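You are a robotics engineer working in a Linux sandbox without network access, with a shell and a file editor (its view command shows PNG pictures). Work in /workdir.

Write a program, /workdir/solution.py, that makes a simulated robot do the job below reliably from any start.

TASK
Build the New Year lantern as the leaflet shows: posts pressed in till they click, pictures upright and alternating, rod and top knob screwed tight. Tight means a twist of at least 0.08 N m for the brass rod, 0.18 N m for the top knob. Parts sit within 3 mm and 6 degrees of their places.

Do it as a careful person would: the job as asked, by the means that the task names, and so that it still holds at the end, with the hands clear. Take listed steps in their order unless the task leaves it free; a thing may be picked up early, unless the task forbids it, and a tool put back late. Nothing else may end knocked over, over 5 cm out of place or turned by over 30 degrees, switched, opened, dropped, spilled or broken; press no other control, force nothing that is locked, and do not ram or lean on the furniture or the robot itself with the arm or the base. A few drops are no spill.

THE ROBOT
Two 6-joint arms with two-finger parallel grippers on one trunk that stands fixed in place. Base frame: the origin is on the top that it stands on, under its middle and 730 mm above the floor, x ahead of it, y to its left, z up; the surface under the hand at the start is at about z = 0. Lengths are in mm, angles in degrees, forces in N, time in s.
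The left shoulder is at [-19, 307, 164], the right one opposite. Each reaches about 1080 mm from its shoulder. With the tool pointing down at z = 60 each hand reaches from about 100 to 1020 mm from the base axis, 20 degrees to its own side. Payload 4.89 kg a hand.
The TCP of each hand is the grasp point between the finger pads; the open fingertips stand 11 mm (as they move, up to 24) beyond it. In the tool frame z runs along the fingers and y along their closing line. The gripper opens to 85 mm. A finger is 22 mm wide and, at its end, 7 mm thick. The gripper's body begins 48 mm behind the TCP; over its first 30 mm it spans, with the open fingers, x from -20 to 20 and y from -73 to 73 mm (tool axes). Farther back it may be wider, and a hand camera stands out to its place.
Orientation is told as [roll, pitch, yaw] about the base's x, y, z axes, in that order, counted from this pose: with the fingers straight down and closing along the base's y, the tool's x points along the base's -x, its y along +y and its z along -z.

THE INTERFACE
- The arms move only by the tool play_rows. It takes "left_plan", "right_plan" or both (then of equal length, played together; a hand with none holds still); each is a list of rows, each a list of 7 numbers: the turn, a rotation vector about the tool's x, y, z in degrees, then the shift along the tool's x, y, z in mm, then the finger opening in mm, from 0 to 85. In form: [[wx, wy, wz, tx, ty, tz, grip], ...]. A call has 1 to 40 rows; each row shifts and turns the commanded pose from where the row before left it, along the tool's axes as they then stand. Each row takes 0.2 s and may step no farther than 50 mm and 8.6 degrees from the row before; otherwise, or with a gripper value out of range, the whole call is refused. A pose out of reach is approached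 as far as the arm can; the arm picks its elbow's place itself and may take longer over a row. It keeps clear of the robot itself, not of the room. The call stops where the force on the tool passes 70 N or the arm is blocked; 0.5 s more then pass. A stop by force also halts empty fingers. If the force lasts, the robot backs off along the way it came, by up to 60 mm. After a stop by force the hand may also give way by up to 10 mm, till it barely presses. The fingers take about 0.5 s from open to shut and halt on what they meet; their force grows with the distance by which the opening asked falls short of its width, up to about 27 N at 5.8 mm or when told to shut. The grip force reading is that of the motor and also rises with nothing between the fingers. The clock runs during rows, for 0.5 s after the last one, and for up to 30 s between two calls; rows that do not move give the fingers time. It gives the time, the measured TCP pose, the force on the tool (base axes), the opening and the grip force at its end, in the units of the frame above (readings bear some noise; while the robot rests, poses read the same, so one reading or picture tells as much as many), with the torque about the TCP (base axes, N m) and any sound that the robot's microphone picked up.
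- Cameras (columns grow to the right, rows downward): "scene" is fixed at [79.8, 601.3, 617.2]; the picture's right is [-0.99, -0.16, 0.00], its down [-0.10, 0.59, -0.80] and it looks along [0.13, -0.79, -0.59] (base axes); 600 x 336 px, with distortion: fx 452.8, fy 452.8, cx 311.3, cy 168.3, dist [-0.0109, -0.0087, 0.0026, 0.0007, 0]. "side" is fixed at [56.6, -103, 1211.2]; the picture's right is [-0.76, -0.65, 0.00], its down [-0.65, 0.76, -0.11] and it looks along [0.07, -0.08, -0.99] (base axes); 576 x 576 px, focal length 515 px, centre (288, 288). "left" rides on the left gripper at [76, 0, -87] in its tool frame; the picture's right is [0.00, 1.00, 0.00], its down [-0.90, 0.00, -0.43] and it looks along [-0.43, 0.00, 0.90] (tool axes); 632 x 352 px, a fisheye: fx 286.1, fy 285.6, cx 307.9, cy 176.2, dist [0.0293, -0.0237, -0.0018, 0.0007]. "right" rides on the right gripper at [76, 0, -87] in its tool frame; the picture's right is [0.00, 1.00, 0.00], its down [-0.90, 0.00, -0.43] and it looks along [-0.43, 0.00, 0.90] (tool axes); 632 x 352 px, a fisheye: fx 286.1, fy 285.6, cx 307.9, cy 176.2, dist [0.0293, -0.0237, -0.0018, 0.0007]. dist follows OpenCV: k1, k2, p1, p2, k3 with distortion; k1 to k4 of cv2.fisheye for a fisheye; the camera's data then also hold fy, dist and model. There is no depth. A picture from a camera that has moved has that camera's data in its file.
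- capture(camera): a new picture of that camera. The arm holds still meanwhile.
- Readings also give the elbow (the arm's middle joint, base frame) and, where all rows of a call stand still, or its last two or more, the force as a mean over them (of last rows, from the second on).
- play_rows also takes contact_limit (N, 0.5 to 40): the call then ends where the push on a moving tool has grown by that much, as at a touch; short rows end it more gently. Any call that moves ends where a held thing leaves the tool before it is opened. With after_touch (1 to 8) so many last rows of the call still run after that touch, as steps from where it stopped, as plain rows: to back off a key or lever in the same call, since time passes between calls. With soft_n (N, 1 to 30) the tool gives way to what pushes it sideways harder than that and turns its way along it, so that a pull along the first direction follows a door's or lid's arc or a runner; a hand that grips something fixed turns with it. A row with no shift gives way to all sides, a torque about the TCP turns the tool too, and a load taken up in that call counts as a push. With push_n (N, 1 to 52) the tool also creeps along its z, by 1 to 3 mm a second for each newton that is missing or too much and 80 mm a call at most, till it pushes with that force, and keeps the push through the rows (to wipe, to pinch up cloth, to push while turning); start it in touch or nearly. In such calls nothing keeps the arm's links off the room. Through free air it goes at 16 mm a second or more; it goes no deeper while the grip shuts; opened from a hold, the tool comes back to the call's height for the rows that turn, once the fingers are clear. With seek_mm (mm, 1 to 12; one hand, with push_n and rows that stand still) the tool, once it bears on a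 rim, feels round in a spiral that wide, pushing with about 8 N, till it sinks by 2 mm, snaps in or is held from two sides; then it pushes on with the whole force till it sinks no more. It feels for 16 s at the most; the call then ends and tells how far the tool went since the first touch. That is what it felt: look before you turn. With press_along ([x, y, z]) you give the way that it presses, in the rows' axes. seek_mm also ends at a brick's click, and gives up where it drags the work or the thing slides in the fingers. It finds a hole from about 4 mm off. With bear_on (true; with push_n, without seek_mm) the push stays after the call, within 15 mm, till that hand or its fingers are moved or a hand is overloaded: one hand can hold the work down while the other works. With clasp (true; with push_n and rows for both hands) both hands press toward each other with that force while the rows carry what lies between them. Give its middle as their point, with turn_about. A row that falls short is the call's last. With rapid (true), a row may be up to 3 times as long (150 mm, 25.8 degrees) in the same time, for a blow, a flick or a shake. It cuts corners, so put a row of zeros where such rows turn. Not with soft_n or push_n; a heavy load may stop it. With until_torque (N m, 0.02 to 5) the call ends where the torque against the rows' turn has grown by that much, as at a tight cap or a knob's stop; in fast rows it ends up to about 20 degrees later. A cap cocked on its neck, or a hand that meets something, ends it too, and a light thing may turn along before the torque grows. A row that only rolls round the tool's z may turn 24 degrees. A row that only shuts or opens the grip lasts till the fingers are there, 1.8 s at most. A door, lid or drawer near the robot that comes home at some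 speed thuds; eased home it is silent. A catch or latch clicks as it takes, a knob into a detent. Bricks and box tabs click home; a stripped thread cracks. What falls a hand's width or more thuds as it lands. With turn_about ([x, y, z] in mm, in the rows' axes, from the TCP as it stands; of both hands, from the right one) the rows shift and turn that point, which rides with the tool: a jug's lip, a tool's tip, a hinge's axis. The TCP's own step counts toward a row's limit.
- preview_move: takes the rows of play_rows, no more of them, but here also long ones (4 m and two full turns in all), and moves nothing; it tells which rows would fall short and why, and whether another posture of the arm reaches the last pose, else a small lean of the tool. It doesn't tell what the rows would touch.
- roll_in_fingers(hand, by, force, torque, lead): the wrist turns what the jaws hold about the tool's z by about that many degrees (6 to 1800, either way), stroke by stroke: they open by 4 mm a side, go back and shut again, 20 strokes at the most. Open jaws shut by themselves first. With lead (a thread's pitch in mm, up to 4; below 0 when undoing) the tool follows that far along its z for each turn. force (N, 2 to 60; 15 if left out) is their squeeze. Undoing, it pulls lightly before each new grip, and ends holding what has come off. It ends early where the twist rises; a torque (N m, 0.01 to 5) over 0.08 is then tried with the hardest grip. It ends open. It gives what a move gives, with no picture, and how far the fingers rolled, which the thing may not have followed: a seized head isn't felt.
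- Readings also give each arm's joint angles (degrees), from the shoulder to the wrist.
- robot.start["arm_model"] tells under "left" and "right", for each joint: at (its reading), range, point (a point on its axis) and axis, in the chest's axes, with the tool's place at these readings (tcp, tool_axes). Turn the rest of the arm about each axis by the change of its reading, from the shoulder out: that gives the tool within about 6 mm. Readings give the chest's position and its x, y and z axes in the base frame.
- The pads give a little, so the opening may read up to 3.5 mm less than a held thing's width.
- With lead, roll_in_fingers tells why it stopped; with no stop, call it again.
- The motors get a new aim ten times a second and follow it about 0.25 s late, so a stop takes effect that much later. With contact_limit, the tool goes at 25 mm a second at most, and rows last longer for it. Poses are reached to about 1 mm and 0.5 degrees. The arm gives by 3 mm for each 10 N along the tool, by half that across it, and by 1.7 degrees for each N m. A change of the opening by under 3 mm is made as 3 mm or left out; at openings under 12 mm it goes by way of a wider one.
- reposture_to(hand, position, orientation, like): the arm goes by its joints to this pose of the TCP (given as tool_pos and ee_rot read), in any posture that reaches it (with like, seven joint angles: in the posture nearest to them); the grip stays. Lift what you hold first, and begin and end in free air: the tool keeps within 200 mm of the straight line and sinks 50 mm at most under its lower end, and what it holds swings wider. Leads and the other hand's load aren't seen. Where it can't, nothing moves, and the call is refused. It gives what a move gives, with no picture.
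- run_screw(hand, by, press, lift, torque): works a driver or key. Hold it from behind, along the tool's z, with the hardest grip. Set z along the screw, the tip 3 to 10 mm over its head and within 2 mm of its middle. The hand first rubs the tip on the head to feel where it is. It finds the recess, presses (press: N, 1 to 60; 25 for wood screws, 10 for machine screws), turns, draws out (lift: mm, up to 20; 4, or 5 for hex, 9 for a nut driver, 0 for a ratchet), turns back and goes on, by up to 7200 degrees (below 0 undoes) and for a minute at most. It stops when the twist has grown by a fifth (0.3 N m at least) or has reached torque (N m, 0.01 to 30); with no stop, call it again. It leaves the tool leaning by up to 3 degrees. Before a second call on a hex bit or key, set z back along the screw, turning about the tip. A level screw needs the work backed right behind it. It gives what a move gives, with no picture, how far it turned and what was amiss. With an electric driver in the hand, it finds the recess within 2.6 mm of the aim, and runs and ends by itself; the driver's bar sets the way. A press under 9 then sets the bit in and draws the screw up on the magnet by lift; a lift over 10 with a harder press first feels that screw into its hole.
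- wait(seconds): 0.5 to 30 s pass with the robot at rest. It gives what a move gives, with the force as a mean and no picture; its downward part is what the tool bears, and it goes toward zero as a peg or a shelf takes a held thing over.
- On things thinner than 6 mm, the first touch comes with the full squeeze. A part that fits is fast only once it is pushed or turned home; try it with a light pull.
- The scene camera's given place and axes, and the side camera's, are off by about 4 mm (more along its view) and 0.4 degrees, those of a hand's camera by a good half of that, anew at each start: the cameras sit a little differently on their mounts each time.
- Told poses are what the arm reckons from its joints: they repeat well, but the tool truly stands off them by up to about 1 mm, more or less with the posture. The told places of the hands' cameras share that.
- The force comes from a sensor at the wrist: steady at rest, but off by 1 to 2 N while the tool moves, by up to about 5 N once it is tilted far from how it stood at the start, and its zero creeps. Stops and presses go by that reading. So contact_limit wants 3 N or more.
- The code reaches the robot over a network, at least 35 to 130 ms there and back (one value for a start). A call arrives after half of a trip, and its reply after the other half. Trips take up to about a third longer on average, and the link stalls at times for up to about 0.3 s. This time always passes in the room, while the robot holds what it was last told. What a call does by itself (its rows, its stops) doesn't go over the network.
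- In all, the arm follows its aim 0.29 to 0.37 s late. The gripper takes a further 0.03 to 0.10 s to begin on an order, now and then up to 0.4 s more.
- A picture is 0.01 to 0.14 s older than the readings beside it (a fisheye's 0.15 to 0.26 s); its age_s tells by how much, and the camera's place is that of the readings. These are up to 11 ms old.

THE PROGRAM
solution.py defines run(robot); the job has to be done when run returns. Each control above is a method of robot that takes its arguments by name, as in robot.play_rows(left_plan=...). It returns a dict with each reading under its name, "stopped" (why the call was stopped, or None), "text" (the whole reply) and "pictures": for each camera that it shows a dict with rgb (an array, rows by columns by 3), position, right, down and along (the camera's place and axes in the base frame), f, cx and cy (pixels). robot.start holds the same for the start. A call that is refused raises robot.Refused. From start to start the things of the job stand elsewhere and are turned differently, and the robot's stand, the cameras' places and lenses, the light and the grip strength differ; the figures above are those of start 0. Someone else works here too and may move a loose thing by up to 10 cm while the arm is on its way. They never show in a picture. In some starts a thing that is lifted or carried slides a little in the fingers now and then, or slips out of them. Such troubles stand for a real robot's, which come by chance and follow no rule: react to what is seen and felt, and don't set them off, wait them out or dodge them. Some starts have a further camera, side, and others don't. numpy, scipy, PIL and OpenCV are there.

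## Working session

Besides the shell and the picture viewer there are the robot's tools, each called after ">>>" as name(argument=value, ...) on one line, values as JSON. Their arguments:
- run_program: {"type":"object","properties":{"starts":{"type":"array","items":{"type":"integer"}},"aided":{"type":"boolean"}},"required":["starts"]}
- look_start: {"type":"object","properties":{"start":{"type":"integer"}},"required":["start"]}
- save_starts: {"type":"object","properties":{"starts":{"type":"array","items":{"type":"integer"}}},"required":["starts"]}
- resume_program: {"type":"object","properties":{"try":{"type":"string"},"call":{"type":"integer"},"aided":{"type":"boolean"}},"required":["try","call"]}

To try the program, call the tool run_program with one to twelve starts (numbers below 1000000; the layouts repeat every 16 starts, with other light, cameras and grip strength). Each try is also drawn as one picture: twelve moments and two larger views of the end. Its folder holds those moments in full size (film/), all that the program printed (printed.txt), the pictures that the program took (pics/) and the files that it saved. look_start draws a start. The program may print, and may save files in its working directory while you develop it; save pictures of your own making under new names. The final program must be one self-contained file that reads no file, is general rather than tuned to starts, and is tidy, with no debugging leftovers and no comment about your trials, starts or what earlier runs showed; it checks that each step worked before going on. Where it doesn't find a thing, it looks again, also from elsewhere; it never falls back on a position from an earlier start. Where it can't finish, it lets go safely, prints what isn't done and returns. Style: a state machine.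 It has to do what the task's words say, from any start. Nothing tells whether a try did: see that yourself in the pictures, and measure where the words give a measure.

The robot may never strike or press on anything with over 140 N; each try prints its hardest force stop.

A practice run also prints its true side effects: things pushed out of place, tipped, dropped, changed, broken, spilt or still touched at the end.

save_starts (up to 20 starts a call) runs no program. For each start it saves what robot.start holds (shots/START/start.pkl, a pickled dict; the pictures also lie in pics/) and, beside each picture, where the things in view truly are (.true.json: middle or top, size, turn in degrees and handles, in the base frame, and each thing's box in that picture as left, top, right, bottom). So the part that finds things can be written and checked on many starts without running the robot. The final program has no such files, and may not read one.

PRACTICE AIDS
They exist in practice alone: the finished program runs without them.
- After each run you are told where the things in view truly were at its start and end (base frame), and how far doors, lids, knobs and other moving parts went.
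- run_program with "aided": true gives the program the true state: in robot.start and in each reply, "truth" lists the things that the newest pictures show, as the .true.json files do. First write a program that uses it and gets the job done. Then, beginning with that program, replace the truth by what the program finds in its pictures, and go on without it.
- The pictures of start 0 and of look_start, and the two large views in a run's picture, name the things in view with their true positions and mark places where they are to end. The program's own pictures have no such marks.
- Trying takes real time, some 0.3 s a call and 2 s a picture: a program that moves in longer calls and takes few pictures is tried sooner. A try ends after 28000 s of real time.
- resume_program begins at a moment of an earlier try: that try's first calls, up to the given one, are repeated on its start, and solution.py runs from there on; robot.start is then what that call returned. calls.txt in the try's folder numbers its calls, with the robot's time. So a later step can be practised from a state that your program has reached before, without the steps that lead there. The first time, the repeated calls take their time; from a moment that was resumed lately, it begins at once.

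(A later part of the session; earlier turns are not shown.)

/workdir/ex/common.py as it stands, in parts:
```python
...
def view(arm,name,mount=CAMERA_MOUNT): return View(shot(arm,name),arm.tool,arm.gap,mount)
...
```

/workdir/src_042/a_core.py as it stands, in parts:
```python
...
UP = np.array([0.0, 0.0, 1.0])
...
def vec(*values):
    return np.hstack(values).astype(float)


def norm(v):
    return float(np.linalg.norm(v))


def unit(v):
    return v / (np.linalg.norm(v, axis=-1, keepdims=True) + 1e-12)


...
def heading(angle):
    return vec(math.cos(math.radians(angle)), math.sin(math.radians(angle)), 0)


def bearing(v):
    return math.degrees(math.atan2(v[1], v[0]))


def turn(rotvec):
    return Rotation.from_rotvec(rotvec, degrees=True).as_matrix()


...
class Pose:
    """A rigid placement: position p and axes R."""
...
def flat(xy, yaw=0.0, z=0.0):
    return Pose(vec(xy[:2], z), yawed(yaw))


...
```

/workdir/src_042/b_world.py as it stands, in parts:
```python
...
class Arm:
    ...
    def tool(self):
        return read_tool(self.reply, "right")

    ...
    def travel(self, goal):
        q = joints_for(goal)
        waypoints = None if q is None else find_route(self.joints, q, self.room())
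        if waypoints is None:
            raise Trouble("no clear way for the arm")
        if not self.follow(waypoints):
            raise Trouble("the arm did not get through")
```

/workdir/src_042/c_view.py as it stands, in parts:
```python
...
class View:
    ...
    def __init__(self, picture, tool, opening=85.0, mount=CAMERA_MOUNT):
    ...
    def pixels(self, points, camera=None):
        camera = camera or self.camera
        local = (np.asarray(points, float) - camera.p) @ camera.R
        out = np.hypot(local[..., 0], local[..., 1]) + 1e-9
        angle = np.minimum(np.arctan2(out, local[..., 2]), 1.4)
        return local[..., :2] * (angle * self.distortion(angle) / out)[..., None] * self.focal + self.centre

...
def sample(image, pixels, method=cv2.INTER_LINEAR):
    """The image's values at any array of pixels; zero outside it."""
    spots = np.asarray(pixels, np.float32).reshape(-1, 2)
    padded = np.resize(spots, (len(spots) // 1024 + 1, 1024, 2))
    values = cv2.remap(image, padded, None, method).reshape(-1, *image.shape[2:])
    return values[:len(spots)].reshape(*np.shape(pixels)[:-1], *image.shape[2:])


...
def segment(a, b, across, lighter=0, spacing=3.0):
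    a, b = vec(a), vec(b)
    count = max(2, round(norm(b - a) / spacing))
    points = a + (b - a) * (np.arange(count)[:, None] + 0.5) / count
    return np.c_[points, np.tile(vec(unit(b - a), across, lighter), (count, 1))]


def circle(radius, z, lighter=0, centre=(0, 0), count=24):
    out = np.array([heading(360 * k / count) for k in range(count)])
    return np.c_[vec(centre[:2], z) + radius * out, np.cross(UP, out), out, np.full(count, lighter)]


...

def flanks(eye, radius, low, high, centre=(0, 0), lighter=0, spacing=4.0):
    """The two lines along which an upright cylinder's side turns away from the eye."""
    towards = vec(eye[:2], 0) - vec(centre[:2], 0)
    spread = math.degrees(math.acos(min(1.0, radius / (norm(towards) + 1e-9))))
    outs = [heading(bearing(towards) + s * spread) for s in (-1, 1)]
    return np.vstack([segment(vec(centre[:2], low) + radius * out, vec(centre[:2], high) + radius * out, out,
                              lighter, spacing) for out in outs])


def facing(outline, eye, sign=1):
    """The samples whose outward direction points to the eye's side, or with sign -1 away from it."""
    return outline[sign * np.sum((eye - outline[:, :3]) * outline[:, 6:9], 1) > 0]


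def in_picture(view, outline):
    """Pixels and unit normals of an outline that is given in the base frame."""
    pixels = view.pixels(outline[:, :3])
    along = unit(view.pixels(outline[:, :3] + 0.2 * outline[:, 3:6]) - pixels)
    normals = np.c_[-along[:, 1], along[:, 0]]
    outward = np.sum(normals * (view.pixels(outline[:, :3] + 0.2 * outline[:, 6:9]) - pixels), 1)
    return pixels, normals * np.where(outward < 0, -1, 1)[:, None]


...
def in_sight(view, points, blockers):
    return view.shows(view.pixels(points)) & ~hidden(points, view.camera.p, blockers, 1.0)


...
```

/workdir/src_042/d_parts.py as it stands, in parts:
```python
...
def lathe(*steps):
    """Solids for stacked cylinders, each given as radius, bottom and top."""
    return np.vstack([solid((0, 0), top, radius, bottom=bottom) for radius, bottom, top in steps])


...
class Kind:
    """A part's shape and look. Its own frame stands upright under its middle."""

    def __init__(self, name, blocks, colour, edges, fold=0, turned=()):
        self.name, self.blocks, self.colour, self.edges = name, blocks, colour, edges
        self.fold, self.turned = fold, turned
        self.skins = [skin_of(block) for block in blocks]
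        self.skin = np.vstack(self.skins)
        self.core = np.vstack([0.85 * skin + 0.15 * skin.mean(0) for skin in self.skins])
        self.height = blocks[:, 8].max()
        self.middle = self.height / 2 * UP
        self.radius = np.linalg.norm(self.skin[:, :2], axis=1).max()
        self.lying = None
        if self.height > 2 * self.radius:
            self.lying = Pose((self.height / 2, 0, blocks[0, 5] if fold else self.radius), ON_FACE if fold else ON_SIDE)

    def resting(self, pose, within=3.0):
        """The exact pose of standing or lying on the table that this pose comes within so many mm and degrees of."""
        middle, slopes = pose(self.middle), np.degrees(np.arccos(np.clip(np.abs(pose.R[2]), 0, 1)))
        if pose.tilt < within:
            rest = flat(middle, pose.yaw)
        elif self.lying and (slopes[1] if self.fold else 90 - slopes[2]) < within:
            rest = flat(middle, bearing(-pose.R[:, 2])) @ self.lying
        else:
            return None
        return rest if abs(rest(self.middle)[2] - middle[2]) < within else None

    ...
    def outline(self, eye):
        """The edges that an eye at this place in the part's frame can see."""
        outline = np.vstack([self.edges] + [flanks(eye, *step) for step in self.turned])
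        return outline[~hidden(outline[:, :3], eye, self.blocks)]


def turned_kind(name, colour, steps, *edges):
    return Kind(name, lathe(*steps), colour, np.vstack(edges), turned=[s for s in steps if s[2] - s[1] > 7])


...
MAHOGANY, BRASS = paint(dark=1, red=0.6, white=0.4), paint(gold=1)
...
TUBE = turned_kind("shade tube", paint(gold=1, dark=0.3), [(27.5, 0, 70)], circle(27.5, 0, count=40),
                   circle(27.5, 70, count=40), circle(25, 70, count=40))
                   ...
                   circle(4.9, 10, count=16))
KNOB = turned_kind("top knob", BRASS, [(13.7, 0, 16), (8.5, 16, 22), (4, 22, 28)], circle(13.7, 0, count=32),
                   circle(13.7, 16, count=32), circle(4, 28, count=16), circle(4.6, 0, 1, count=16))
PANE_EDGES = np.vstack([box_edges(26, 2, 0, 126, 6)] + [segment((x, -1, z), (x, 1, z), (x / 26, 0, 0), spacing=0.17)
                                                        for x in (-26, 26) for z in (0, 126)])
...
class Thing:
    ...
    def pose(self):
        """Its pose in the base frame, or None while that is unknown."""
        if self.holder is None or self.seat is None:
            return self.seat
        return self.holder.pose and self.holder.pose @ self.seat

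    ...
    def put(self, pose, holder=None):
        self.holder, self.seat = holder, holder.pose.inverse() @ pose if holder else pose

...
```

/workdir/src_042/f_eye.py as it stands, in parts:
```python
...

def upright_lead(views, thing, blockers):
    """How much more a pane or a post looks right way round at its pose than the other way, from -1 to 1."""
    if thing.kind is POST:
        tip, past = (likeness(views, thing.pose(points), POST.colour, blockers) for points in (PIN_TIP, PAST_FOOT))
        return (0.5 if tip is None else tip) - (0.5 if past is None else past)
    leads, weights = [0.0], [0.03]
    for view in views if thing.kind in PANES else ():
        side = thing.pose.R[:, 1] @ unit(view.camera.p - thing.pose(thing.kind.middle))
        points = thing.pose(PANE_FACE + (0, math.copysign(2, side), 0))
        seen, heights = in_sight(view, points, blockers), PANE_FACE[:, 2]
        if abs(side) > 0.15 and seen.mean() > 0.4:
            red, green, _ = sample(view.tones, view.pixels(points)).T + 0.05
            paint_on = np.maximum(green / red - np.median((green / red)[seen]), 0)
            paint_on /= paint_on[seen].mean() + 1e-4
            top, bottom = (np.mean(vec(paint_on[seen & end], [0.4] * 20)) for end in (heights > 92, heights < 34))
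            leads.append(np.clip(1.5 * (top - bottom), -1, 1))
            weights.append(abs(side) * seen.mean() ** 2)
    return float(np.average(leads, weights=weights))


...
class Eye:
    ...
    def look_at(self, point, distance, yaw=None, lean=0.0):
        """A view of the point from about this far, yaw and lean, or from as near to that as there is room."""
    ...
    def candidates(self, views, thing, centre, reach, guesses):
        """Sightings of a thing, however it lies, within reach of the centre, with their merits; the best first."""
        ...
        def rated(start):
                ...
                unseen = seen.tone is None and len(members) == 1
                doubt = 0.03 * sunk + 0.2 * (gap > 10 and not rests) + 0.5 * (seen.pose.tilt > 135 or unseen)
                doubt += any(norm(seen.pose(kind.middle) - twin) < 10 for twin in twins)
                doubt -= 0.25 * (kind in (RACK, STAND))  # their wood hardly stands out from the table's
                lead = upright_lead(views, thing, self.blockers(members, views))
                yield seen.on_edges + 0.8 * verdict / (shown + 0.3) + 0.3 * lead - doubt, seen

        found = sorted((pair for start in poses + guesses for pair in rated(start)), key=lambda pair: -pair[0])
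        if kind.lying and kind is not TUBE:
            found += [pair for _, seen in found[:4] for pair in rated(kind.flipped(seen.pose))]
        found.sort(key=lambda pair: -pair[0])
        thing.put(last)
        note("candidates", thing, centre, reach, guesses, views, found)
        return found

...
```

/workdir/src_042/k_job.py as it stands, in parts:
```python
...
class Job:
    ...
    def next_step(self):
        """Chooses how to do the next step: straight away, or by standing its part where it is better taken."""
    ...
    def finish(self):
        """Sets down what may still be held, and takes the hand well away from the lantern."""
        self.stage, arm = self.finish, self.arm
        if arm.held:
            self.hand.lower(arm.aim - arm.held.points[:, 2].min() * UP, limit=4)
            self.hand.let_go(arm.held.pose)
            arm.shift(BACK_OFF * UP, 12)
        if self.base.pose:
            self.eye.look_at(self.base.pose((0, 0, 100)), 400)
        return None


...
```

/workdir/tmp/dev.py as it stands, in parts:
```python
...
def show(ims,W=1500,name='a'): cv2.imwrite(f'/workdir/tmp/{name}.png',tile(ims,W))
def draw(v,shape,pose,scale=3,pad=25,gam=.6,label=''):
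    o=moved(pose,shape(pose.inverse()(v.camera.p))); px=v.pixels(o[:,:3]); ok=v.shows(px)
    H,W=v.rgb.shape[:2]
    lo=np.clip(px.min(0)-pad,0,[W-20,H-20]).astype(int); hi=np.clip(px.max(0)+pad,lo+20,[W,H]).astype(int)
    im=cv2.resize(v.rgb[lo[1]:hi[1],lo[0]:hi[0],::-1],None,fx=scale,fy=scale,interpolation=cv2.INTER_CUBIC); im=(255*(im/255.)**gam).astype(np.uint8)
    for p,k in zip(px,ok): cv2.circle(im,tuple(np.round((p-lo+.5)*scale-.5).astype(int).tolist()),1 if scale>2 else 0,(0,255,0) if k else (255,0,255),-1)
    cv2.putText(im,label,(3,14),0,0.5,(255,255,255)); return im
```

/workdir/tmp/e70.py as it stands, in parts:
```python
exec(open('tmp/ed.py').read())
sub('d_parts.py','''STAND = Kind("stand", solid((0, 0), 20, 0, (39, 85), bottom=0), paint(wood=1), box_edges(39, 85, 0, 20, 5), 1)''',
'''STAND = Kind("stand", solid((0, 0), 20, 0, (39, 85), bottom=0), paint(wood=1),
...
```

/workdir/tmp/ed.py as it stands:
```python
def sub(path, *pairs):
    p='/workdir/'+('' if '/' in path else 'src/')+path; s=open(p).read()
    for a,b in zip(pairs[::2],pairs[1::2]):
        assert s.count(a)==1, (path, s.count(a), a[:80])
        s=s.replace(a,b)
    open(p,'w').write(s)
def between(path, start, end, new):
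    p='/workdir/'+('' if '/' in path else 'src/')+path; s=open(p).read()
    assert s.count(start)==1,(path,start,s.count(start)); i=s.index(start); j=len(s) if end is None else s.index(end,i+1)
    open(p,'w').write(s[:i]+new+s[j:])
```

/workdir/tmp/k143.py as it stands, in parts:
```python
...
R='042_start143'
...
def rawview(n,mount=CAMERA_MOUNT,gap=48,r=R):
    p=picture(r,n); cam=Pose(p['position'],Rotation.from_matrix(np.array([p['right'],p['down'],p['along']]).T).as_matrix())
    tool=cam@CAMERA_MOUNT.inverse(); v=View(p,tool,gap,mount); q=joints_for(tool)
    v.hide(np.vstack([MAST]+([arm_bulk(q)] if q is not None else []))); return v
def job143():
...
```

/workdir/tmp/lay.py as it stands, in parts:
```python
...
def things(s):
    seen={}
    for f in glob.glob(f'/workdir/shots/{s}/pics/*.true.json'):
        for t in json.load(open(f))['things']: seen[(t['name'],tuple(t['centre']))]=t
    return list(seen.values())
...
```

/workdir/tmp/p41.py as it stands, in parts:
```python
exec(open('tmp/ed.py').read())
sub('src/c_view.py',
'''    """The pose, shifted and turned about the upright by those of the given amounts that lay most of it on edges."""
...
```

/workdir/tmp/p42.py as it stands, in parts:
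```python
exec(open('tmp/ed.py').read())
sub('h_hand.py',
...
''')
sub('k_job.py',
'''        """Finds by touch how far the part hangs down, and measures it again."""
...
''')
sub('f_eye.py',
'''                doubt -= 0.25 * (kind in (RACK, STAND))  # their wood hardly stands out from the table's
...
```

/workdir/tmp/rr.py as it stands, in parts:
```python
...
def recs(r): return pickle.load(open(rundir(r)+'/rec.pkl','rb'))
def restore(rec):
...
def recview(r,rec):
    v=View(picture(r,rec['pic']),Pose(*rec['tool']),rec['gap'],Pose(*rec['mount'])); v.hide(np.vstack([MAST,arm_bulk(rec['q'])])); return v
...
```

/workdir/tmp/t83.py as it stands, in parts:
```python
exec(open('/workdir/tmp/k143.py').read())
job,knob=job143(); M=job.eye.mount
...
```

View /workdir/tmp/a.png

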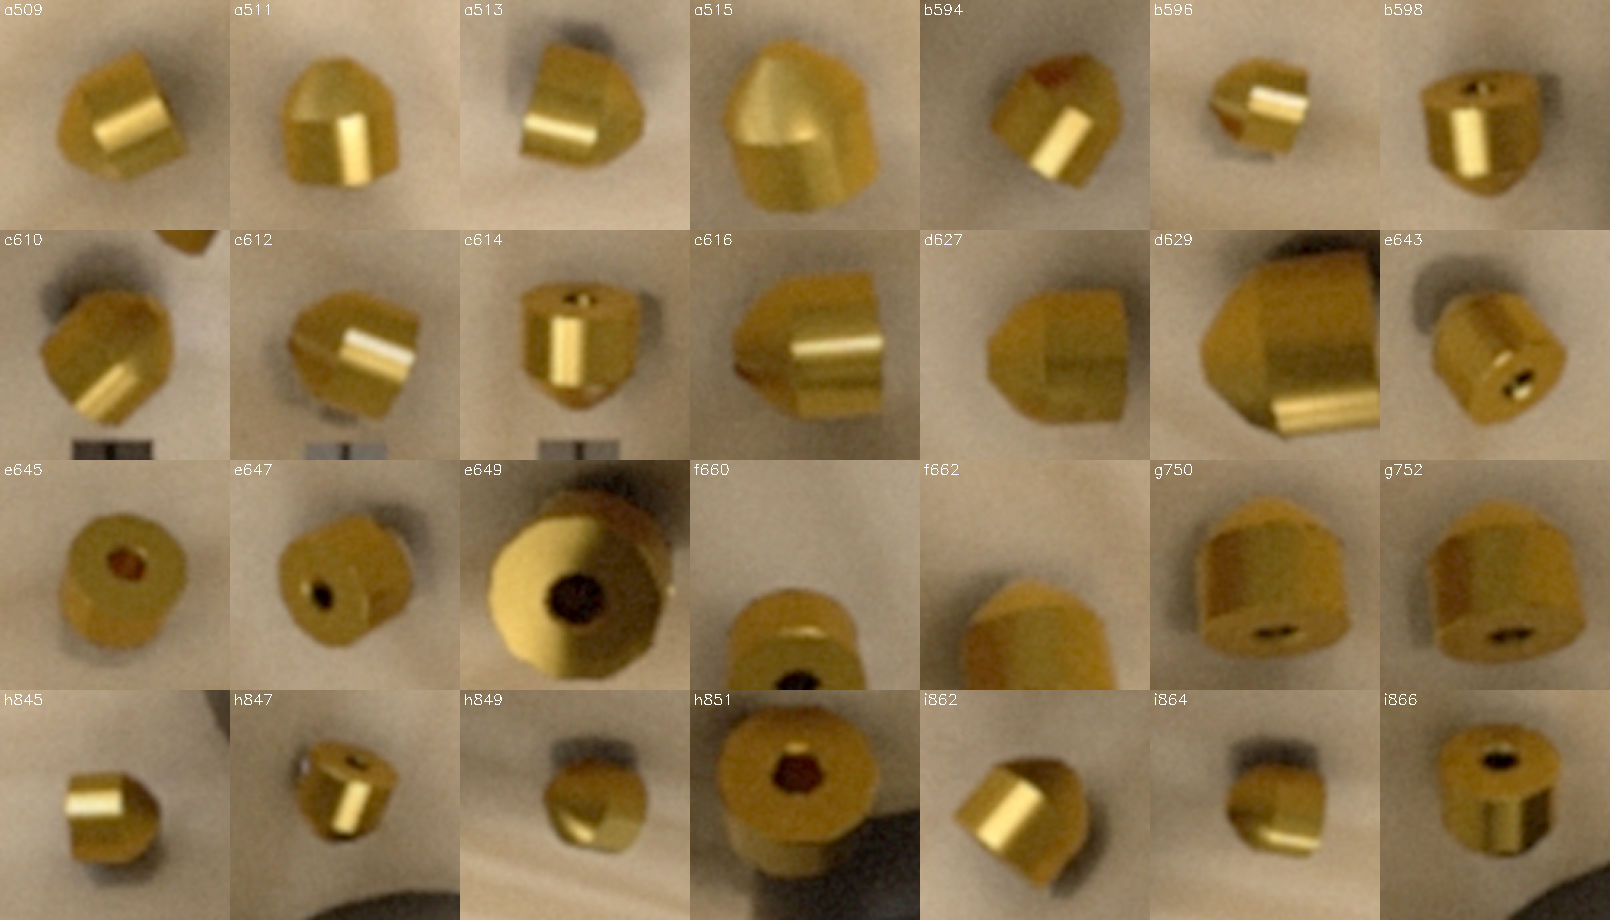

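```bash
cd /workdir; cat > tmp/e80.py <<'E'
exec(open('tmp/ed.py').read())
between('c_view.py','def flanks(','def facing(','''def flanks(eye, radius, low, high, taper=0.0):
    """The lines along which the side of a cylinder, or of a cone that tapers upward, turns away from the eye."""
    cosine = (radius - taper * (eye[2] - low)) / (norm(eye[:2]) + 1e-9)
    spread = math.degrees(math.acos(np.clip(cosine, -1, 1)))
    lines = [segment(low * UP + radius * out, high * UP + (radius - taper * (high - low)) * out, out + taper * UP, 0, 4)
             for out in (heading(bearing(eye) + s * spread) for s in (-1, 1))]
    return lines if abs(cosine) < 1 else []


''')
sub('d_parts.py',
'''        outline = np.vstack([self.edges] + [flanks(eye, *step) for step in self.turned])
''','''        outline = np.vstack([self.edges] + [line for step in self.turned for line in flanks(eye, *step)])
''',
'''    def __init__(self, name, blocks, colour, edges, fold=0, turned=()):
        self.name, self.blocks, self.colour, self.edges = name, blocks, colour, edges
        self.fold, self.turned = fold, turned
''','''    def __init__(self, name, blocks, colour, edges, fold=0, turned=(), on_cone=None):
        self.name, self.blocks, self.colour, self.edges = name, blocks, colour, edges
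        self.fold, self.turned, self.on_cone = fold, turned, on_cone
''',
'''            rest = flat(middle, bearing(-pose.R[:, 2])) @ self.lying
''','''            rest = flat(middle, bearing(-pose.R[:, 2])) @ self.lying
        elif self.on_cone and abs(pose.tilt - self.on_cone.tilt) < within:
            rest = flat(middle, bearing(-pose.R[:, 2])) @ self.on_cone
''')
between('d_parts.py','KNOB = turned_kind(','PANE_EDGES =','''KNOB = Kind("top knob", lathe((13.7, 0, 16), (8.5, 16, 22), (4, 22, 28)), BRASS,
            np.vstack([circle(13.7, 0, count=32), circle(13.7, 16, count=32), circle(4, 28, count=16),
                       circle(4.6, 0, 1, count=16)]),
            turned=[(13.7, 0, 16), (13.7, 16, 28, 0.81)], on_cone=Pose((10.9, 0, 20.7), turn((0, -129, 0))))
''')
sub('f_eye.py',
'''        if kind.lying and kind is not TUBE:
''','''        if kind is KNOB and found and reach < 100:  # it is so squat that its colour doesn't tell which way it points
            spot = found[0][1].pose(kind.middle)
            turned = [flat(spot, yaw) @ rest for rest in (kind.lying, kind.on_cone) for yaw in range(0, 360, 20)]
            found += [pair for start in [flat(spot)] + turned for pair in rated(start)]
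        elif kind.lying and kind is not TUBE:
''')
sub('k_job.py',
'''        if self.base.pose:
            self.eye.look_at(self.base.pose((0, 0, 100)), 400)
''','''        if not (self.base.pose and self.eye.look_at(self.base.pose((0, 0, 100)), 400)):
            arm.travel(arm.tool - 150 * arm.tool.R[:, 2])
''')
E
python tmp/e80.py; grep -n "facing(" src/*.py; cat > tmp/t84.py <<'E'
exec(open('/workdir/tmp/k143.py').read())
job,knob=job143(); M=job.eye.mount
print(KNOB.on_cone(KNOB.middle), KNOB.on_cone((-13.7,0,16)), KNOB.on_cone((-4,0,28)), KNOB.on_cone.tilt)
SETS={'a0':((446,448,450),(56,-822)),'a':((509,511,513),(54,-821)),'b':((594,596,598),(352,-354)),'c':((610,612,614),(371,-318)),'e':((643,645,647),(353,-286)),'h':((845,847,849),(120,-524)),'i':((862,864,866),(123,-524))}
ims=[]
for k,(ns,c) in SETS.items():
    if len(sys.argv)>1 and k not in sys.argv[1:]: continue
    vs=[rawview(n,M) for n in ns]; knob.put(flat(c)); t=time.time()
    F=job.eye.candidates(vs,knob,vec(c,14),40,[flat(c)])
    print(k,'%.1fs'%(time.time()-t)); shown=[]
    for m,s in F:
        if all(s.pose.R[:,2]@o<0.93 for o in shown) and len(shown)<3:
            shown.append(s.pose.R[:,2]); print('   %.2f q %.2f tone %.2f'%(m,s.on_edges,s.tone or 0), s.pose(KNOB.middle).round(1), 'tilt %.0f dir %.0f'%(s.pose.tilt,bearing(s.pose.R[:,2])))
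    ims+=[draw(v,KNOB.outline,F[0][1].pose,4,12,label=f'{k}{n}') for v,n in zip(vs,ns)]
show(ims,1650)
E
python tmp/t84.py
```

```text
src/c_view.py:138:def facing(outline, eye, sign=1):
[ 0.01995654  0.         11.88951453] [ 7.08735397  0.         -0.01602593] [-8.34280536  0.         -0.0295548 ] 129.0
a0 3.7s
   1.12 q 0.56 tone 0.84 [  55.6 -822.9   13.7] tilt 90 dir -117
   1.01 q 0.44 tone 0.86 [  53.7 -823.6   11.1] tilt 129 dir -148
   0.97 q 0.36 tone 0.90 [  56.1 -821.4   14. ] tilt 0 dir 0
a 3.7s
   1.10 q 0.45 tone 0.93 [  55.6 -822.2   14. ] tilt 0 dir 0
   1.04 q 0.40 tone 0.91 [  54.7 -823.7   10.8] tilt 129 dir -126
   1.02 q 0.48 tone 0.82 [  54.9 -823.4   13.7] tilt 90 dir -118
b 4.2s
   1.24 q 0.66 tone 0.86 [ 347.9 -359.    13.7] tilt 90 dir -94
   1.01 q 0.47 tone 0.83 [ 346.6 -358.4   12.3] tilt 129 dir 172
   1.01 q 0.37 tone 0.92 [ 347.5 -360.4   10.8] tilt 130 dir -98
c 4.3s
   1.16 q 0.51 tone 0.93 [ 371.2 -317.2   14. ] tilt 0 dir 0
   1.11 q 0.53 tone 0.86 [ 371.3 -318.8   13.7] tilt 90 dir -89
   1.08 q 0.47 tone 0.89 [ 369.7 -314.9   12.3] tilt 129 dir 152
e 4.0s
   1.21 q 0.59 tone 0.90 [ 357.3 -287.    13.1] tilt 130 dir -27
   1.09 q 0.49 tone 0.87 [ 352.2 -284.3   13.7] tilt 90 dir 139
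   1.08 q 0.48 tone 0.87 [ 351.8 -281.4   12.5] tilt 130 dir 109
h 4.1s
   1.21 q 0.63 tone 0.86 [ 123.  -525.    13.7] tilt 90 dir 89
   1.09 q 0.48 tone 0.89 [ 119.6 -528.4   10.3] tilt 129 dir -164
   1.06 q 0.48 tone 0.86 [ 122.3 -524.7   11.5] tilt 129 dir 104
i 3.7s
   1.16 q 0.56 tone 0.88 [ 123.  -524.7   13.7] tilt 90 dir 86
   1.11 q 0.45 tone 0.95 [ 122.8 -525.8   14. ] tilt 0 dir 0
   1.10 q 0.45 tone 0.93 [ 122.9 -526.3   12.2] tilt 129 dir 94
```

View /workdir/tmp/a.png

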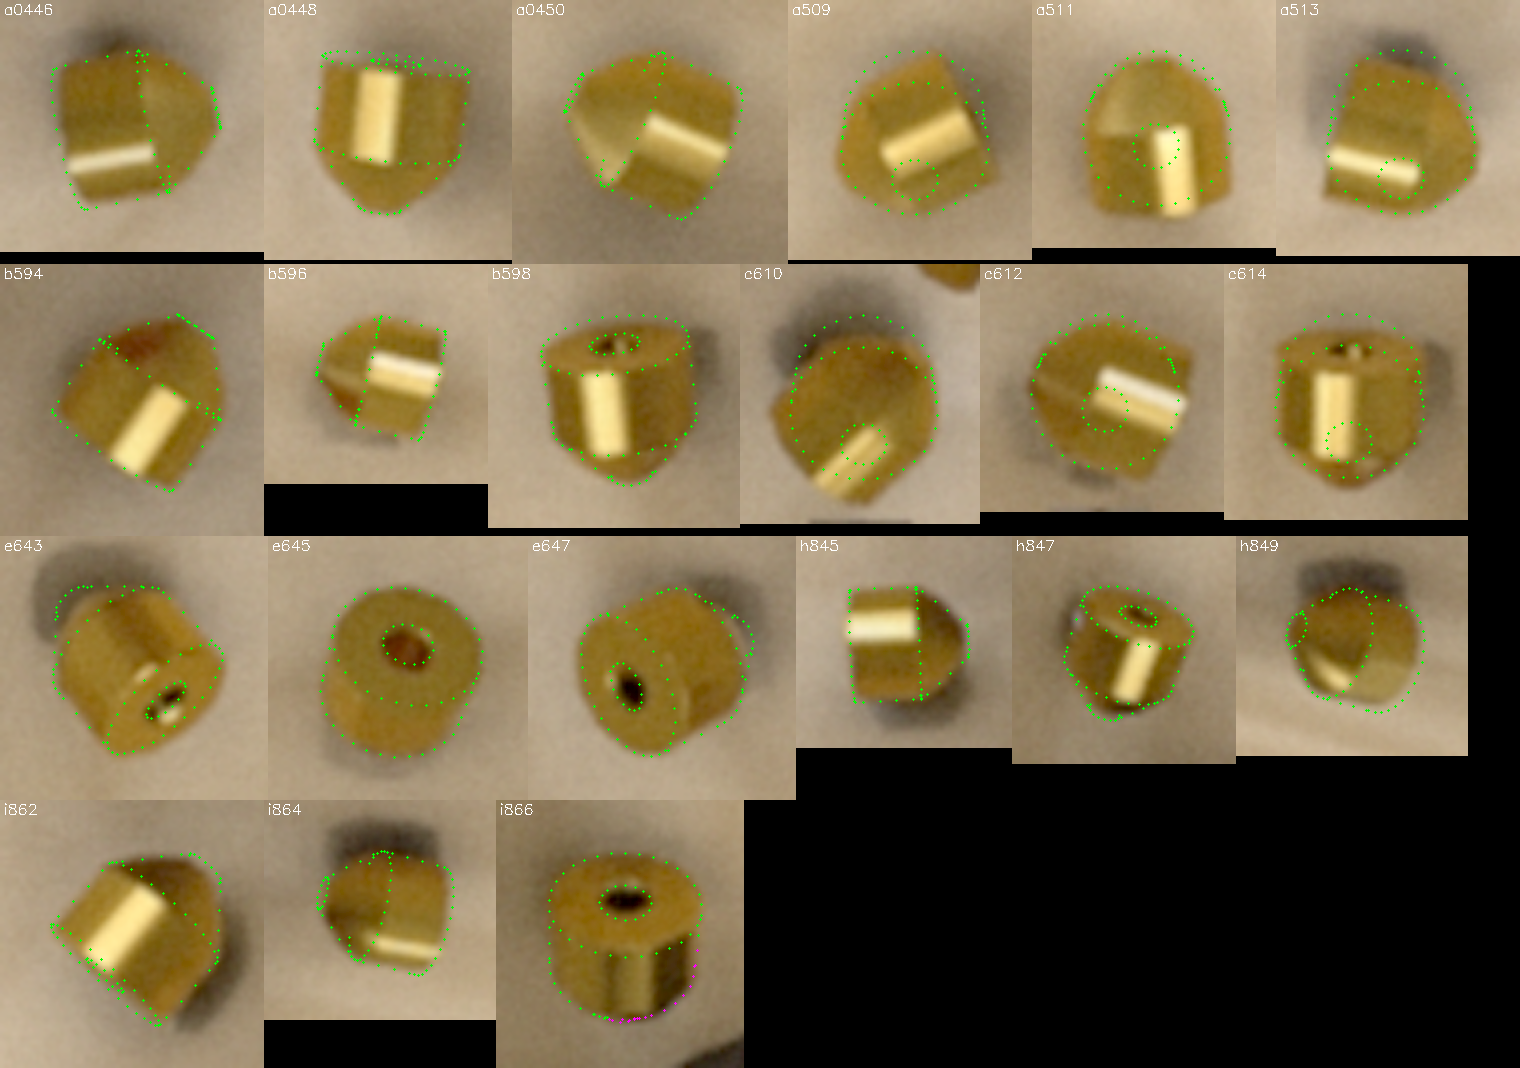

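```bash
cd /workdir; cat tmp/cands.py; cat > tmp/e81.py <<'E'
exec(open('tmp/ed.py').read())
between('c_view.py','def facing(','def in_picture(','')
sub('f_eye.py',
'''def upright_lead(views, thing, blockers):
    """How much more a pane or a post looks right way round at its pose than the other way, from -1 to 1."""
''','''def contour_contrast(view, thing):
    """How much more of a convex thing's colour lies just within its contour than just outside it."""
    corners = cv2.convexHull(view.pixels(thing.pose(thing.kind.edges[:, :3])).astype(np.float32))[:, 0]
    rim = np.vstack([np.linspace(a, b, math.ceil(norm(b - a)), endpoint=False)
                     for a, b in zip(corners, np.roll(corners, -1, 0))])
    spots = rim + np.multiply.outer((-1.5, 1.5), unit(rim - rim.mean(0)))
    within, outside = sample(view.colours, spots) @ thing.kind.colour
    return float(np.mean(within - outside))


def upright_lead(views, thing, blockers):
    """How much more a pane, a post or the knob looks right way round at its pose than otherwise; about -1 to 1."""
    if thing.kind is KNOB:
        return 4 * (np.mean([contour_contrast(view, thing) for view in views]) - 0.5)
''')
E
python tmp/e81.py; sed -i "s/'tilt %.0f dir %.0f'%(s.pose.tilt,bearing(s.pose.R\[:,2\])))/'tilt %.0f dir %.0f'%(s.pose.tilt,bearing(s.pose.R[:,2])), (knob.put(s.pose), np.round([contour_contrast(v,knob) for v in vs],2))[1])/" tmp/t84.py; python tmp/t84.py
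```

```text
import sys
args=sys.argv[1:]; sys.argv=['x']
exec(open('/workdir/tmp/rr.py').read())
NAMES = {'base': 'lantern base', 'crown': 'lantern crown', 'roof': 'lantern roof', 'rod': 'brass rod', 'post': 'lantern post'}
np.set_printoptions(precision=1,suppress=True,linewidth=200)
def err(kind,pose,truth):
    if kind is KNOB: return str(pose(kind.middle).round())
    c=pose(kind.middle); T=[t for t in truth if t['name']==NAMES.get(kind.name,kind.name)]
    if not T: return '?'
    t=min(T,key=lambda t:norm(vec(t['centre'])-c)); per=360/kind.fold if kind.fold else 0
    return f"d{norm(c-t['centre']):.0f} t{pose.tilt:.0f}/{t['tilt']}"+(f" y{wrap(pose.yaw-t['yaw'],per):.0f}" if per else '')
for a in args:
    r,*ns=a.split(':'); r=r if '_' in r else '034_start'+r
    C=[x for x in recs(r) if x['state']=='cand']
    C=[x for x in C if x['calls'] in map(int,ns)] if ns else C[:8]
    for x in C:
        job=restore(x); th=job.world.things[x['what']]
        views=[recview(r,v) for v in x['views']]; LOG.clear(); t0=time.time()
        job.eye.candidates(views,th,x['centre'],x['reach'],[Pose(*g) for g in x['guesses']])
        found=LOG[-1][-1]
        old=x['found'][0]
        print(f"{r[9:]}:{x['calls']} {th.kind.name[:7]} R{x['reach']:.0f} old[{err(th.kind,Pose(*old[1]),x['truth'])}]",' | '.join(f"{m:.2f} q{s.on_edges:.2f} {err(th.kind,s.pose,x['truth'])}" for m,s in found[:3]),f"{time.time()-t0:.0f}s",flush=True)
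[ 0.01995654  0.         11.88951453] [ 7.08735397  0.         -0.01602593] [-8.34280536  0.         -0.0295548 ] 129.0
a0 4.0s
   1.31 q 0.56 tone 0.84 [  55.6 -822.9   13.7] tilt 90 dir -117 [0.58 0.6  0.81]
   1.02 q 0.44 tone 0.80 [  56.1 -818.9   13.7] tilt 90 dir 106 [0.58 0.5  0.57]
   0.98 q 0.34 tone 0.88 [  55.7 -822.8   11.6] tilt 129 dir -121 [0.49 0.53 0.57]
a 3.9s
   1.28 q 0.64 tone 0.82 [  54.8 -824.    12.7] tilt 85 dir -117 [0.81 0.72 0.74]
   1.08 q 0.40 tone 0.91 [  54.7 -823.7   10.8] tilt 129 dir -126 [0.38 0.73 0.51]
   1.07 q 0.47 tone 0.92 [  55.6 -822.1   14. ] tilt 0 dir 0 [0.52 0.43 0.48]
b 4.3s
   1.54 q 0.66 tone 0.86 [ 347.9 -359.    13.7] tilt 90 dir -94 [0.83 0.8  0.62]
   1.18 q 0.37 tone 0.92 [ 347.5 -360.4   10.8] tilt 130 dir -98 [0.69 0.61 0.61]
   1.13 q 0.60 tone 0.88 [ 347.7 -358.    13.1] tilt 11 dir 153 [0.46 0.71 0.66]
c 4.6s
   1.30 q 0.65 tone 0.85 [ 371.3 -319.8   14. ] tilt 85 dir -90 [0.66 0.74 0.82]
   1.18 q 0.51 tone 0.93 [ 371.2 -317.2   14. ] tilt 0 dir 0 [0.35 0.57 0.64]
   1.08 q 0.38 tone 0.88 [ 371.4 -319.8   11.2] tilt 130 dir -85 [0.49 0.66 0.61]
e 4.6s
   1.48 q 0.59 tone 0.90 [ 357.3 -287.    13.1] tilt 130 dir -27 [0.58 0.87 0.72]
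   1.23 q 0.45 tone 0.87 [ 351.6 -281.4   12.6] tilt 130 dir 111 [0.69 0.66 0.64]
   1.15 q 0.44 tone 0.85 [ 349.4 -286.1   12.5] tilt 129 dir -158 [0.7  0.44 0.75]
h 4.4s
   1.33 q 0.63 tone 0.86 [ 123.  -525.    13.7] tilt 90 dir 89 [0.57 0.75 0.5 ]
   1.25 q 0.48 tone 0.89 [ 119.5 -528.7   10.2] tilt 129 dir -162 [0.58 0.59 0.71]
   1.11 q 0.48 tone 0.86 [ 122.3 -524.7   11.5] tilt 129 dir 104 [0.5  0.69 0.43]
i 4.3s
   1.34 q 0.55 tone 0.87 [ 122.9 -524.9   13.7] tilt 90 dir 88 [0.38 0.71 0.9 ]
   1.21 q 0.45 tone 0.93 [ 121.1 -529.2   12.1] tilt 129 dir -157 [0.47 0.81 0.51]
   1.21 q 0.48 tone 0.95 [ 122.8 -525.7   14. ] tilt 0 dir 0 [0.5  0.36 0.8 ]
```

```bash
cd /workdir; cat > tmp/e82.py <<'E'
exec(open('tmp/ed.py').read())
sub('f_eye.py',
'''        return 4 * (np.mean([contour_contrast(view, thing) for view in views]) - 0.5)
''','''        clear = [view for view in views if in_sight(view, thing.points, blockers).mean() > 0.7]
        return 4 * np.mean([contour_contrast(view, thing) - 0.5 for view in clear] or 0)
''')
E
python tmp/e82.py; grep -n "def check" -A22 src/k_job.py; cat > tmp/t85.py <<'E'
import sys
args=sys.argv[1:]; sys.argv=['x']
exec(open('/workdir/tmp/rr.py').read())
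for r in args:
    for x in recs(r):
        if x['state']!='cand': continue
        job=restore(x); th=job.world.things[x['what']]
        if th.kind is not KNOB: continue
        views=[recview(r,v) for v in x['views']]; t0=time.time()
        F=job.eye.candidates(views,th,x['centre'],x['reach'],[Pose(*g) for g in x['guesses']])
        old=x['found'][0]; o=Pose(*old[1]); shown=[]; out=[]
        for m,s in F:
            if all(s.pose.R[:,2]@p.R[:,2]<0.93 or norm(s.pose.p-p.p)>40 for p in shown) and len(shown)<3:
                shown.append(s.pose); out.append(f"{m:.2f} q{s.on_edges:.2f} {s.pose(KNOB.middle)[:2].round()} t{s.pose.tilt:.0f} d{bearing(s.pose.R[:,2]):.0f}")
        print(f"{r}:{x['calls']} R{x['reach']:.0f} old[{old[0]:.2f} {o(KNOB.middle)[:2].round()} t{o.tilt:.0f} d{bearing(o.R[:,2]):.0f}]",' | '.join(out),f"{time.time()-t0:.0f}s",flush=True)
E
(python tmp/t85.py 040_start109 040_start116 040_start117 > tmp/o1.txt 2>&1 &) ; python tmp/t85.py 041_start132 041_start133 038_start47 038_start49; sleep 5; cat tmp/o1.txt
```

```text
510:    def check(self):
511-        """Looks whether the part is where it was left; where that seems not so, also from other sides."""
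512-        eye, (part, step, _, place, then) = self.eye, self.errand
513-        view, turns = eye.snap(), range(-30, 30, 2) if step.torque else range(-8, 9, 2)
514-        if place.holder in (self.rack, self.stand):
515-            eye.measure([view], place.holder, disc(8, 1.2), turns)
516-            eye.confirm(view, part, slack=np.zeros(6))
517-        else:
518-            eye.confirm(view, place.holder or part, disc(8, 1.2), turns)
519-        if place.holder is self.base:
520-            seat, top = part.seat, part.pose(2 * part.kind.middle)
521-            if not (part.kind is POST or self.sits(part, seat, [view]) or
522-                    self.sits(part, seat, eye.look_about(top, 230))):
523-                raise Missing(part, "does not seem to sit in its place")
524-            self.troubles, self.planner.failed = 0, []
525-        return then
526-
527-    # ---- after a trouble
528-
529-    def recover(self):
530-        """Draws back; where the troubles do not end, gives up the stage for the tidying or the finish."""
531-        if self.troubles > PATIENCE:
532-            self.troubles, self.missing = 0, None
041_start132:439 R230 old[1.15 [ 143. -806.] t90 d166] 1.46 q0.76 [ 143. -806.] t90 d165 | 0.63 q0.63 [ 155. -809.] t90 d-13 | -0.80 q0.16 [ 169. -749.] t0 d0 1s
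041_start132:445 R40 old[1.22 [ 143. -806.] t90 d167] 1.58 q0.73 [ 143. -806.] t90 d167 | 1.05 q0.53 [ 145. -806.] t0 d0 | 1.01 q0.38 [ 148. -805.] t90 d27 4s
041_start133:405 R2000 old[0.82 [  67. -788.] t4 d42] 1.12 q0.73 [  66. -788.] t4 d42 | 0.80 q0.67 [  67. -789.] t167 d-164 | 0.70 q0.55 [195. 307.] t84 d-83 2s
041_start133:411 R40 old[1.62 [  69. -787.] t0 d0] 2.00 q0.89 [  69. -787.] t0 d0 | 0.98 q0.35 [  68. -785.] t129 d133 | 0.98 q0.36 [  70. -789.] t129 d-55 4s
038_start47:412 R230 old[1.39 [  17. -788.] t0 d0] 1.81 q0.87 [  17. -788.] t0 d0 | 1.10 q0.69 [  17. -788.] t179 d33 | 1.03 q0.51 [  20. -788.] t90 d4 1s
038_start47:418 R40 old[1.59 [  17. -789.] t0 d0] 2.05 q0.88 [  17. -789.] t0 d0 | 1.12 q0.43 [  19. -789.] t129 d-14 | 1.07 q0.43 [  15. -789.] t129 d-177 4s
038_start49:436 R230 old[1.11 [ 223. -396.] t0 d0] 1.28 q0.62 [ 223. -396.] t0 d0 | 0.34 q0.46 [ 225. -396.] t166 d-166 | -0.73 q0.23 [ 177. -368.] t0 d0 2s
038_start49:444 R40 old[1.47 [ 222. -397.] t0 d0] 1.87 q0.77 [ 222. -397.] t0 d0 | 0.99 q0.44 [ 221. -397.] t129 d176 | 0.98 q0.46 [ 225. -396.] t130 d18 5s
040_start109:424 R230 old[0.93 [ 104. -614.] t90 d53] 0.91 q0.50 [ 103. -616.] t91 d-126 | 0.89 q0.49 [ 104. -614.] t90 d53 | -0.08 q0.39 [ 110. -617.] t179 d174 1s
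040_start109:430 R40 old[0.93 [ 104. -614.] t90 d50] 2.02 q0.89 [ 105. -614.] t0 d0 | 1.07 q0.38 [ 107. -615.] t129 d-14 | 1.03 q0.39 [ 103. -615.] t129 d-165 4s
040_start109:440 R450 old[1.25 [ 104. -615.] t0 d0] 1.57 q0.87 [ 104. -615.] t0 d0 | 0.95 q0.68 [ 103. -615.] t165 d-163 | -0.07 q0.44 [ 110. -618.] t147 d36 2s
040_start109:446 R40 old[1.59 [ 105. -614.] t0 d0] 2.04 q0.87 [ 105. -614.] t0 d0 | 1.01 q0.38 [ 107. -614.] t129 d8 | 1.01 q0.42 [ 103. -616.] t129 d-135 4s
040_start116:482 R230 old[0.33 [ 247. -165.] t90 d19] 0.16 q0.60 [ 250. -216.] t90 d-86 | 0.12 q0.64 [ 244. -162.] t73 d-167 | 0.08 q0.50 [ 248. -202.] t102 d14 2s
040_start116:488 R40 old[-0.05 [ 205. -209.] t90 d11] 0.08 q1.00 [ 206. -209.] t129 d94 | 0.06 q1.00 [ 204. -214.] t129 d-91 | 0.05 q0.90 [ 205. -206.] t86 d-13 2s
040_start116:498 R450 old[1.00 [ 196. -459.] t90 d107] 1.19 q0.49 [ 196. -459.] t90 d107 | 0.99 q0.48 [ 198. -463.] t90 d-74 | -0.48 q0.38 [ 404. -302.] t1 d17 3s
040_start116:506 R40 old[1.04 [ 195. -459.] t90 d114] 1.66 q0.77 [ 194. -457.] t120 d124 | 1.22 q0.44 [ 195. -458.] t90 d128 | 1.18 q0.48 [ 193. -465.] t129 d-114 4s
040_start117:383 R2000 old[1.07 [194. 313.] t90 d-49] 1.31 q0.73 [  68. -785.] t0 d0 | 0.83 q0.49 [193. 311.] t8 d-25 | 0.78 q0.52 [205. 299.] t81 d-84 2s
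```

```bash
cd /workdir; cat > tmp/t86.py <<'E'
exec(open('/workdir/tmp/k143.py').read())
def desc(job,st):
    e=job.errand
    if st.__name__!='fetch': return st.__name__
    t=e.part.pose@e.move.grip.tool; g=e.move.goal@e.move.grip.tool
    return f"->tilt{e.move.goal.tilt:.0f}{'B' if e.place.holder else ''} m{e.move.merit:.2f} lean {math.degrees(math.acos(-t.R[2,2])):.0f}/{math.degrees(math.acos(-g.R[2,2])):.0f}"
for name,rest in (('cone',KNOB.on_cone),('side',KNOB.lying)):
  for c in ((54,-821),(353,-286)):
    for yaw in range(0,360,60):
        job,knob=job143(); knob.put(flat(c,yaw)@rest); job.arm.opening=48; out=[]; t=time.time()
        for k in range(3):
            st=job.next_step(); out.append(desc(job,st))
            if st.__name__!='fetch' or job.errand.place.holder: break
            knob.put(KNOB.resting(job.errand.place.pose))
        print(name,c,yaw,' '.join(out),'%.0fs'%(time.time()-t),flush=True)
E
timeout 500 python tmp/t86.py
```

```text
cone (54, -821) 0 ->tilt90 m1.22 lean 6/45 ->tilt0 m1.29 lean 45/45 ->tilt0B m1.30 lean 0/0 12s
cone (54, -821) 60 ->tilt90 m1.22 lean 6/45 ->tilt0 m1.29 lean 45/45 ->tilt0B m1.30 lean 0/0 12s
cone (54, -821) 120 ->tilt90 m1.22 lean 6/45 ->tilt0 m1.29 lean 45/45 ->tilt0B m1.30 lean 0/0 13s
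cone (54, -821) 180 ->tilt90 m1.22 lean 6/45 ->tilt0 m1.29 lean 45/45 ->tilt0B m1.30 lean 0/0 13s
cone (54, -821) 240 ->tilt90 m1.22 lean 6/45 ->tilt0 m1.29 lean 45/45 ->tilt0B m1.30 lean 0/0 12s
cone (54, -821) 300 ->tilt90 m1.23 lean 6/45 ->tilt0 m1.29 lean 45/45 ->tilt0B m1.30 lean 0/0 11s
cone (353, -286) 0 ->tilt90 m1.22 lean 6/45 ->tilt0 m1.08 lean 30/60 ->tilt0B m1.30 lean 0/0 15s
cone (353, -286) 60 ->tilt90 m1.22 lean 6/45 ->tilt0 m1.08 lean 30/60 ->tilt0B m1.30 lean 0/0 16s
cone (353, -286) 120 ->tilt90 m1.21 lean 6/45 ->tilt0 m0.34 lean 30/60 ->tilt0B m1.30 lean 0/0 14s
cone (353, -286) 180 ->tilt90 m1.20 lean 6/45 ->tilt0 m1.08 lean 30/60 ->tilt0B m1.30 lean 0/0 15s
cone (353, -286) 240 ->tilt90 m0.47 lean 69/30 ->tilt0 m0.65 lean 30/60 ->tilt0B m1.30 lean 0/0 11s
cone (353, -286) 300 ->tilt90 m1.22 lean 6/45 ->tilt0 m1.08 lean 30/60 ->tilt0B m1.30 lean 0/0 15s
side (54, -821) 0 ->tilt0 m1.29 lean 45/45 ->tilt0B m1.30 lean 0/0 3s
side (54, -821) 60 ->tilt0 m1.20 lean 45/45 ->tilt0B m1.30 lean 0/0 2s
side (54, -821) 120 ->tilt0 m1.29 lean 45/45 ->tilt0B m1.30 lean 0/0 3s
side (54, -821) 180 ->tilt0 m1.29 lean 45/45 ->tilt0B m1.30 lean 0/0 3s
side (54, -821) 240 ->tilt0 m1.09 lean 30/60 ->tilt0B m1.30 lean 0/0 3s
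side (54, -821) 300 ->tilt0 m1.09 lean 30/60 ->tilt0B m1.30 lean 0/0 3s
Traceback (most recent call last):
  File "/workdir/tmp/t86.py", line 12, in <module>
    st=job.next_step(); out.append(desc(job,st))
                                   ~~~~^^^^^^^^
  File "/workdir/tmp/t86.py", line 6, in desc
    return f"->tilt{e.move.goal.tilt:.0f}{'B' if e.place.holder else ''} m{e.move.merit:.2f} lean {math.degrees(math.acos(-t.R[2,2])):.0f}/{math.degrees(math.acos(-g.R[2,2])):.0f}"
                                                                                                                                                         ~~~~~~~~~^^^^^^^^^^^
ValueError: math domain error
```

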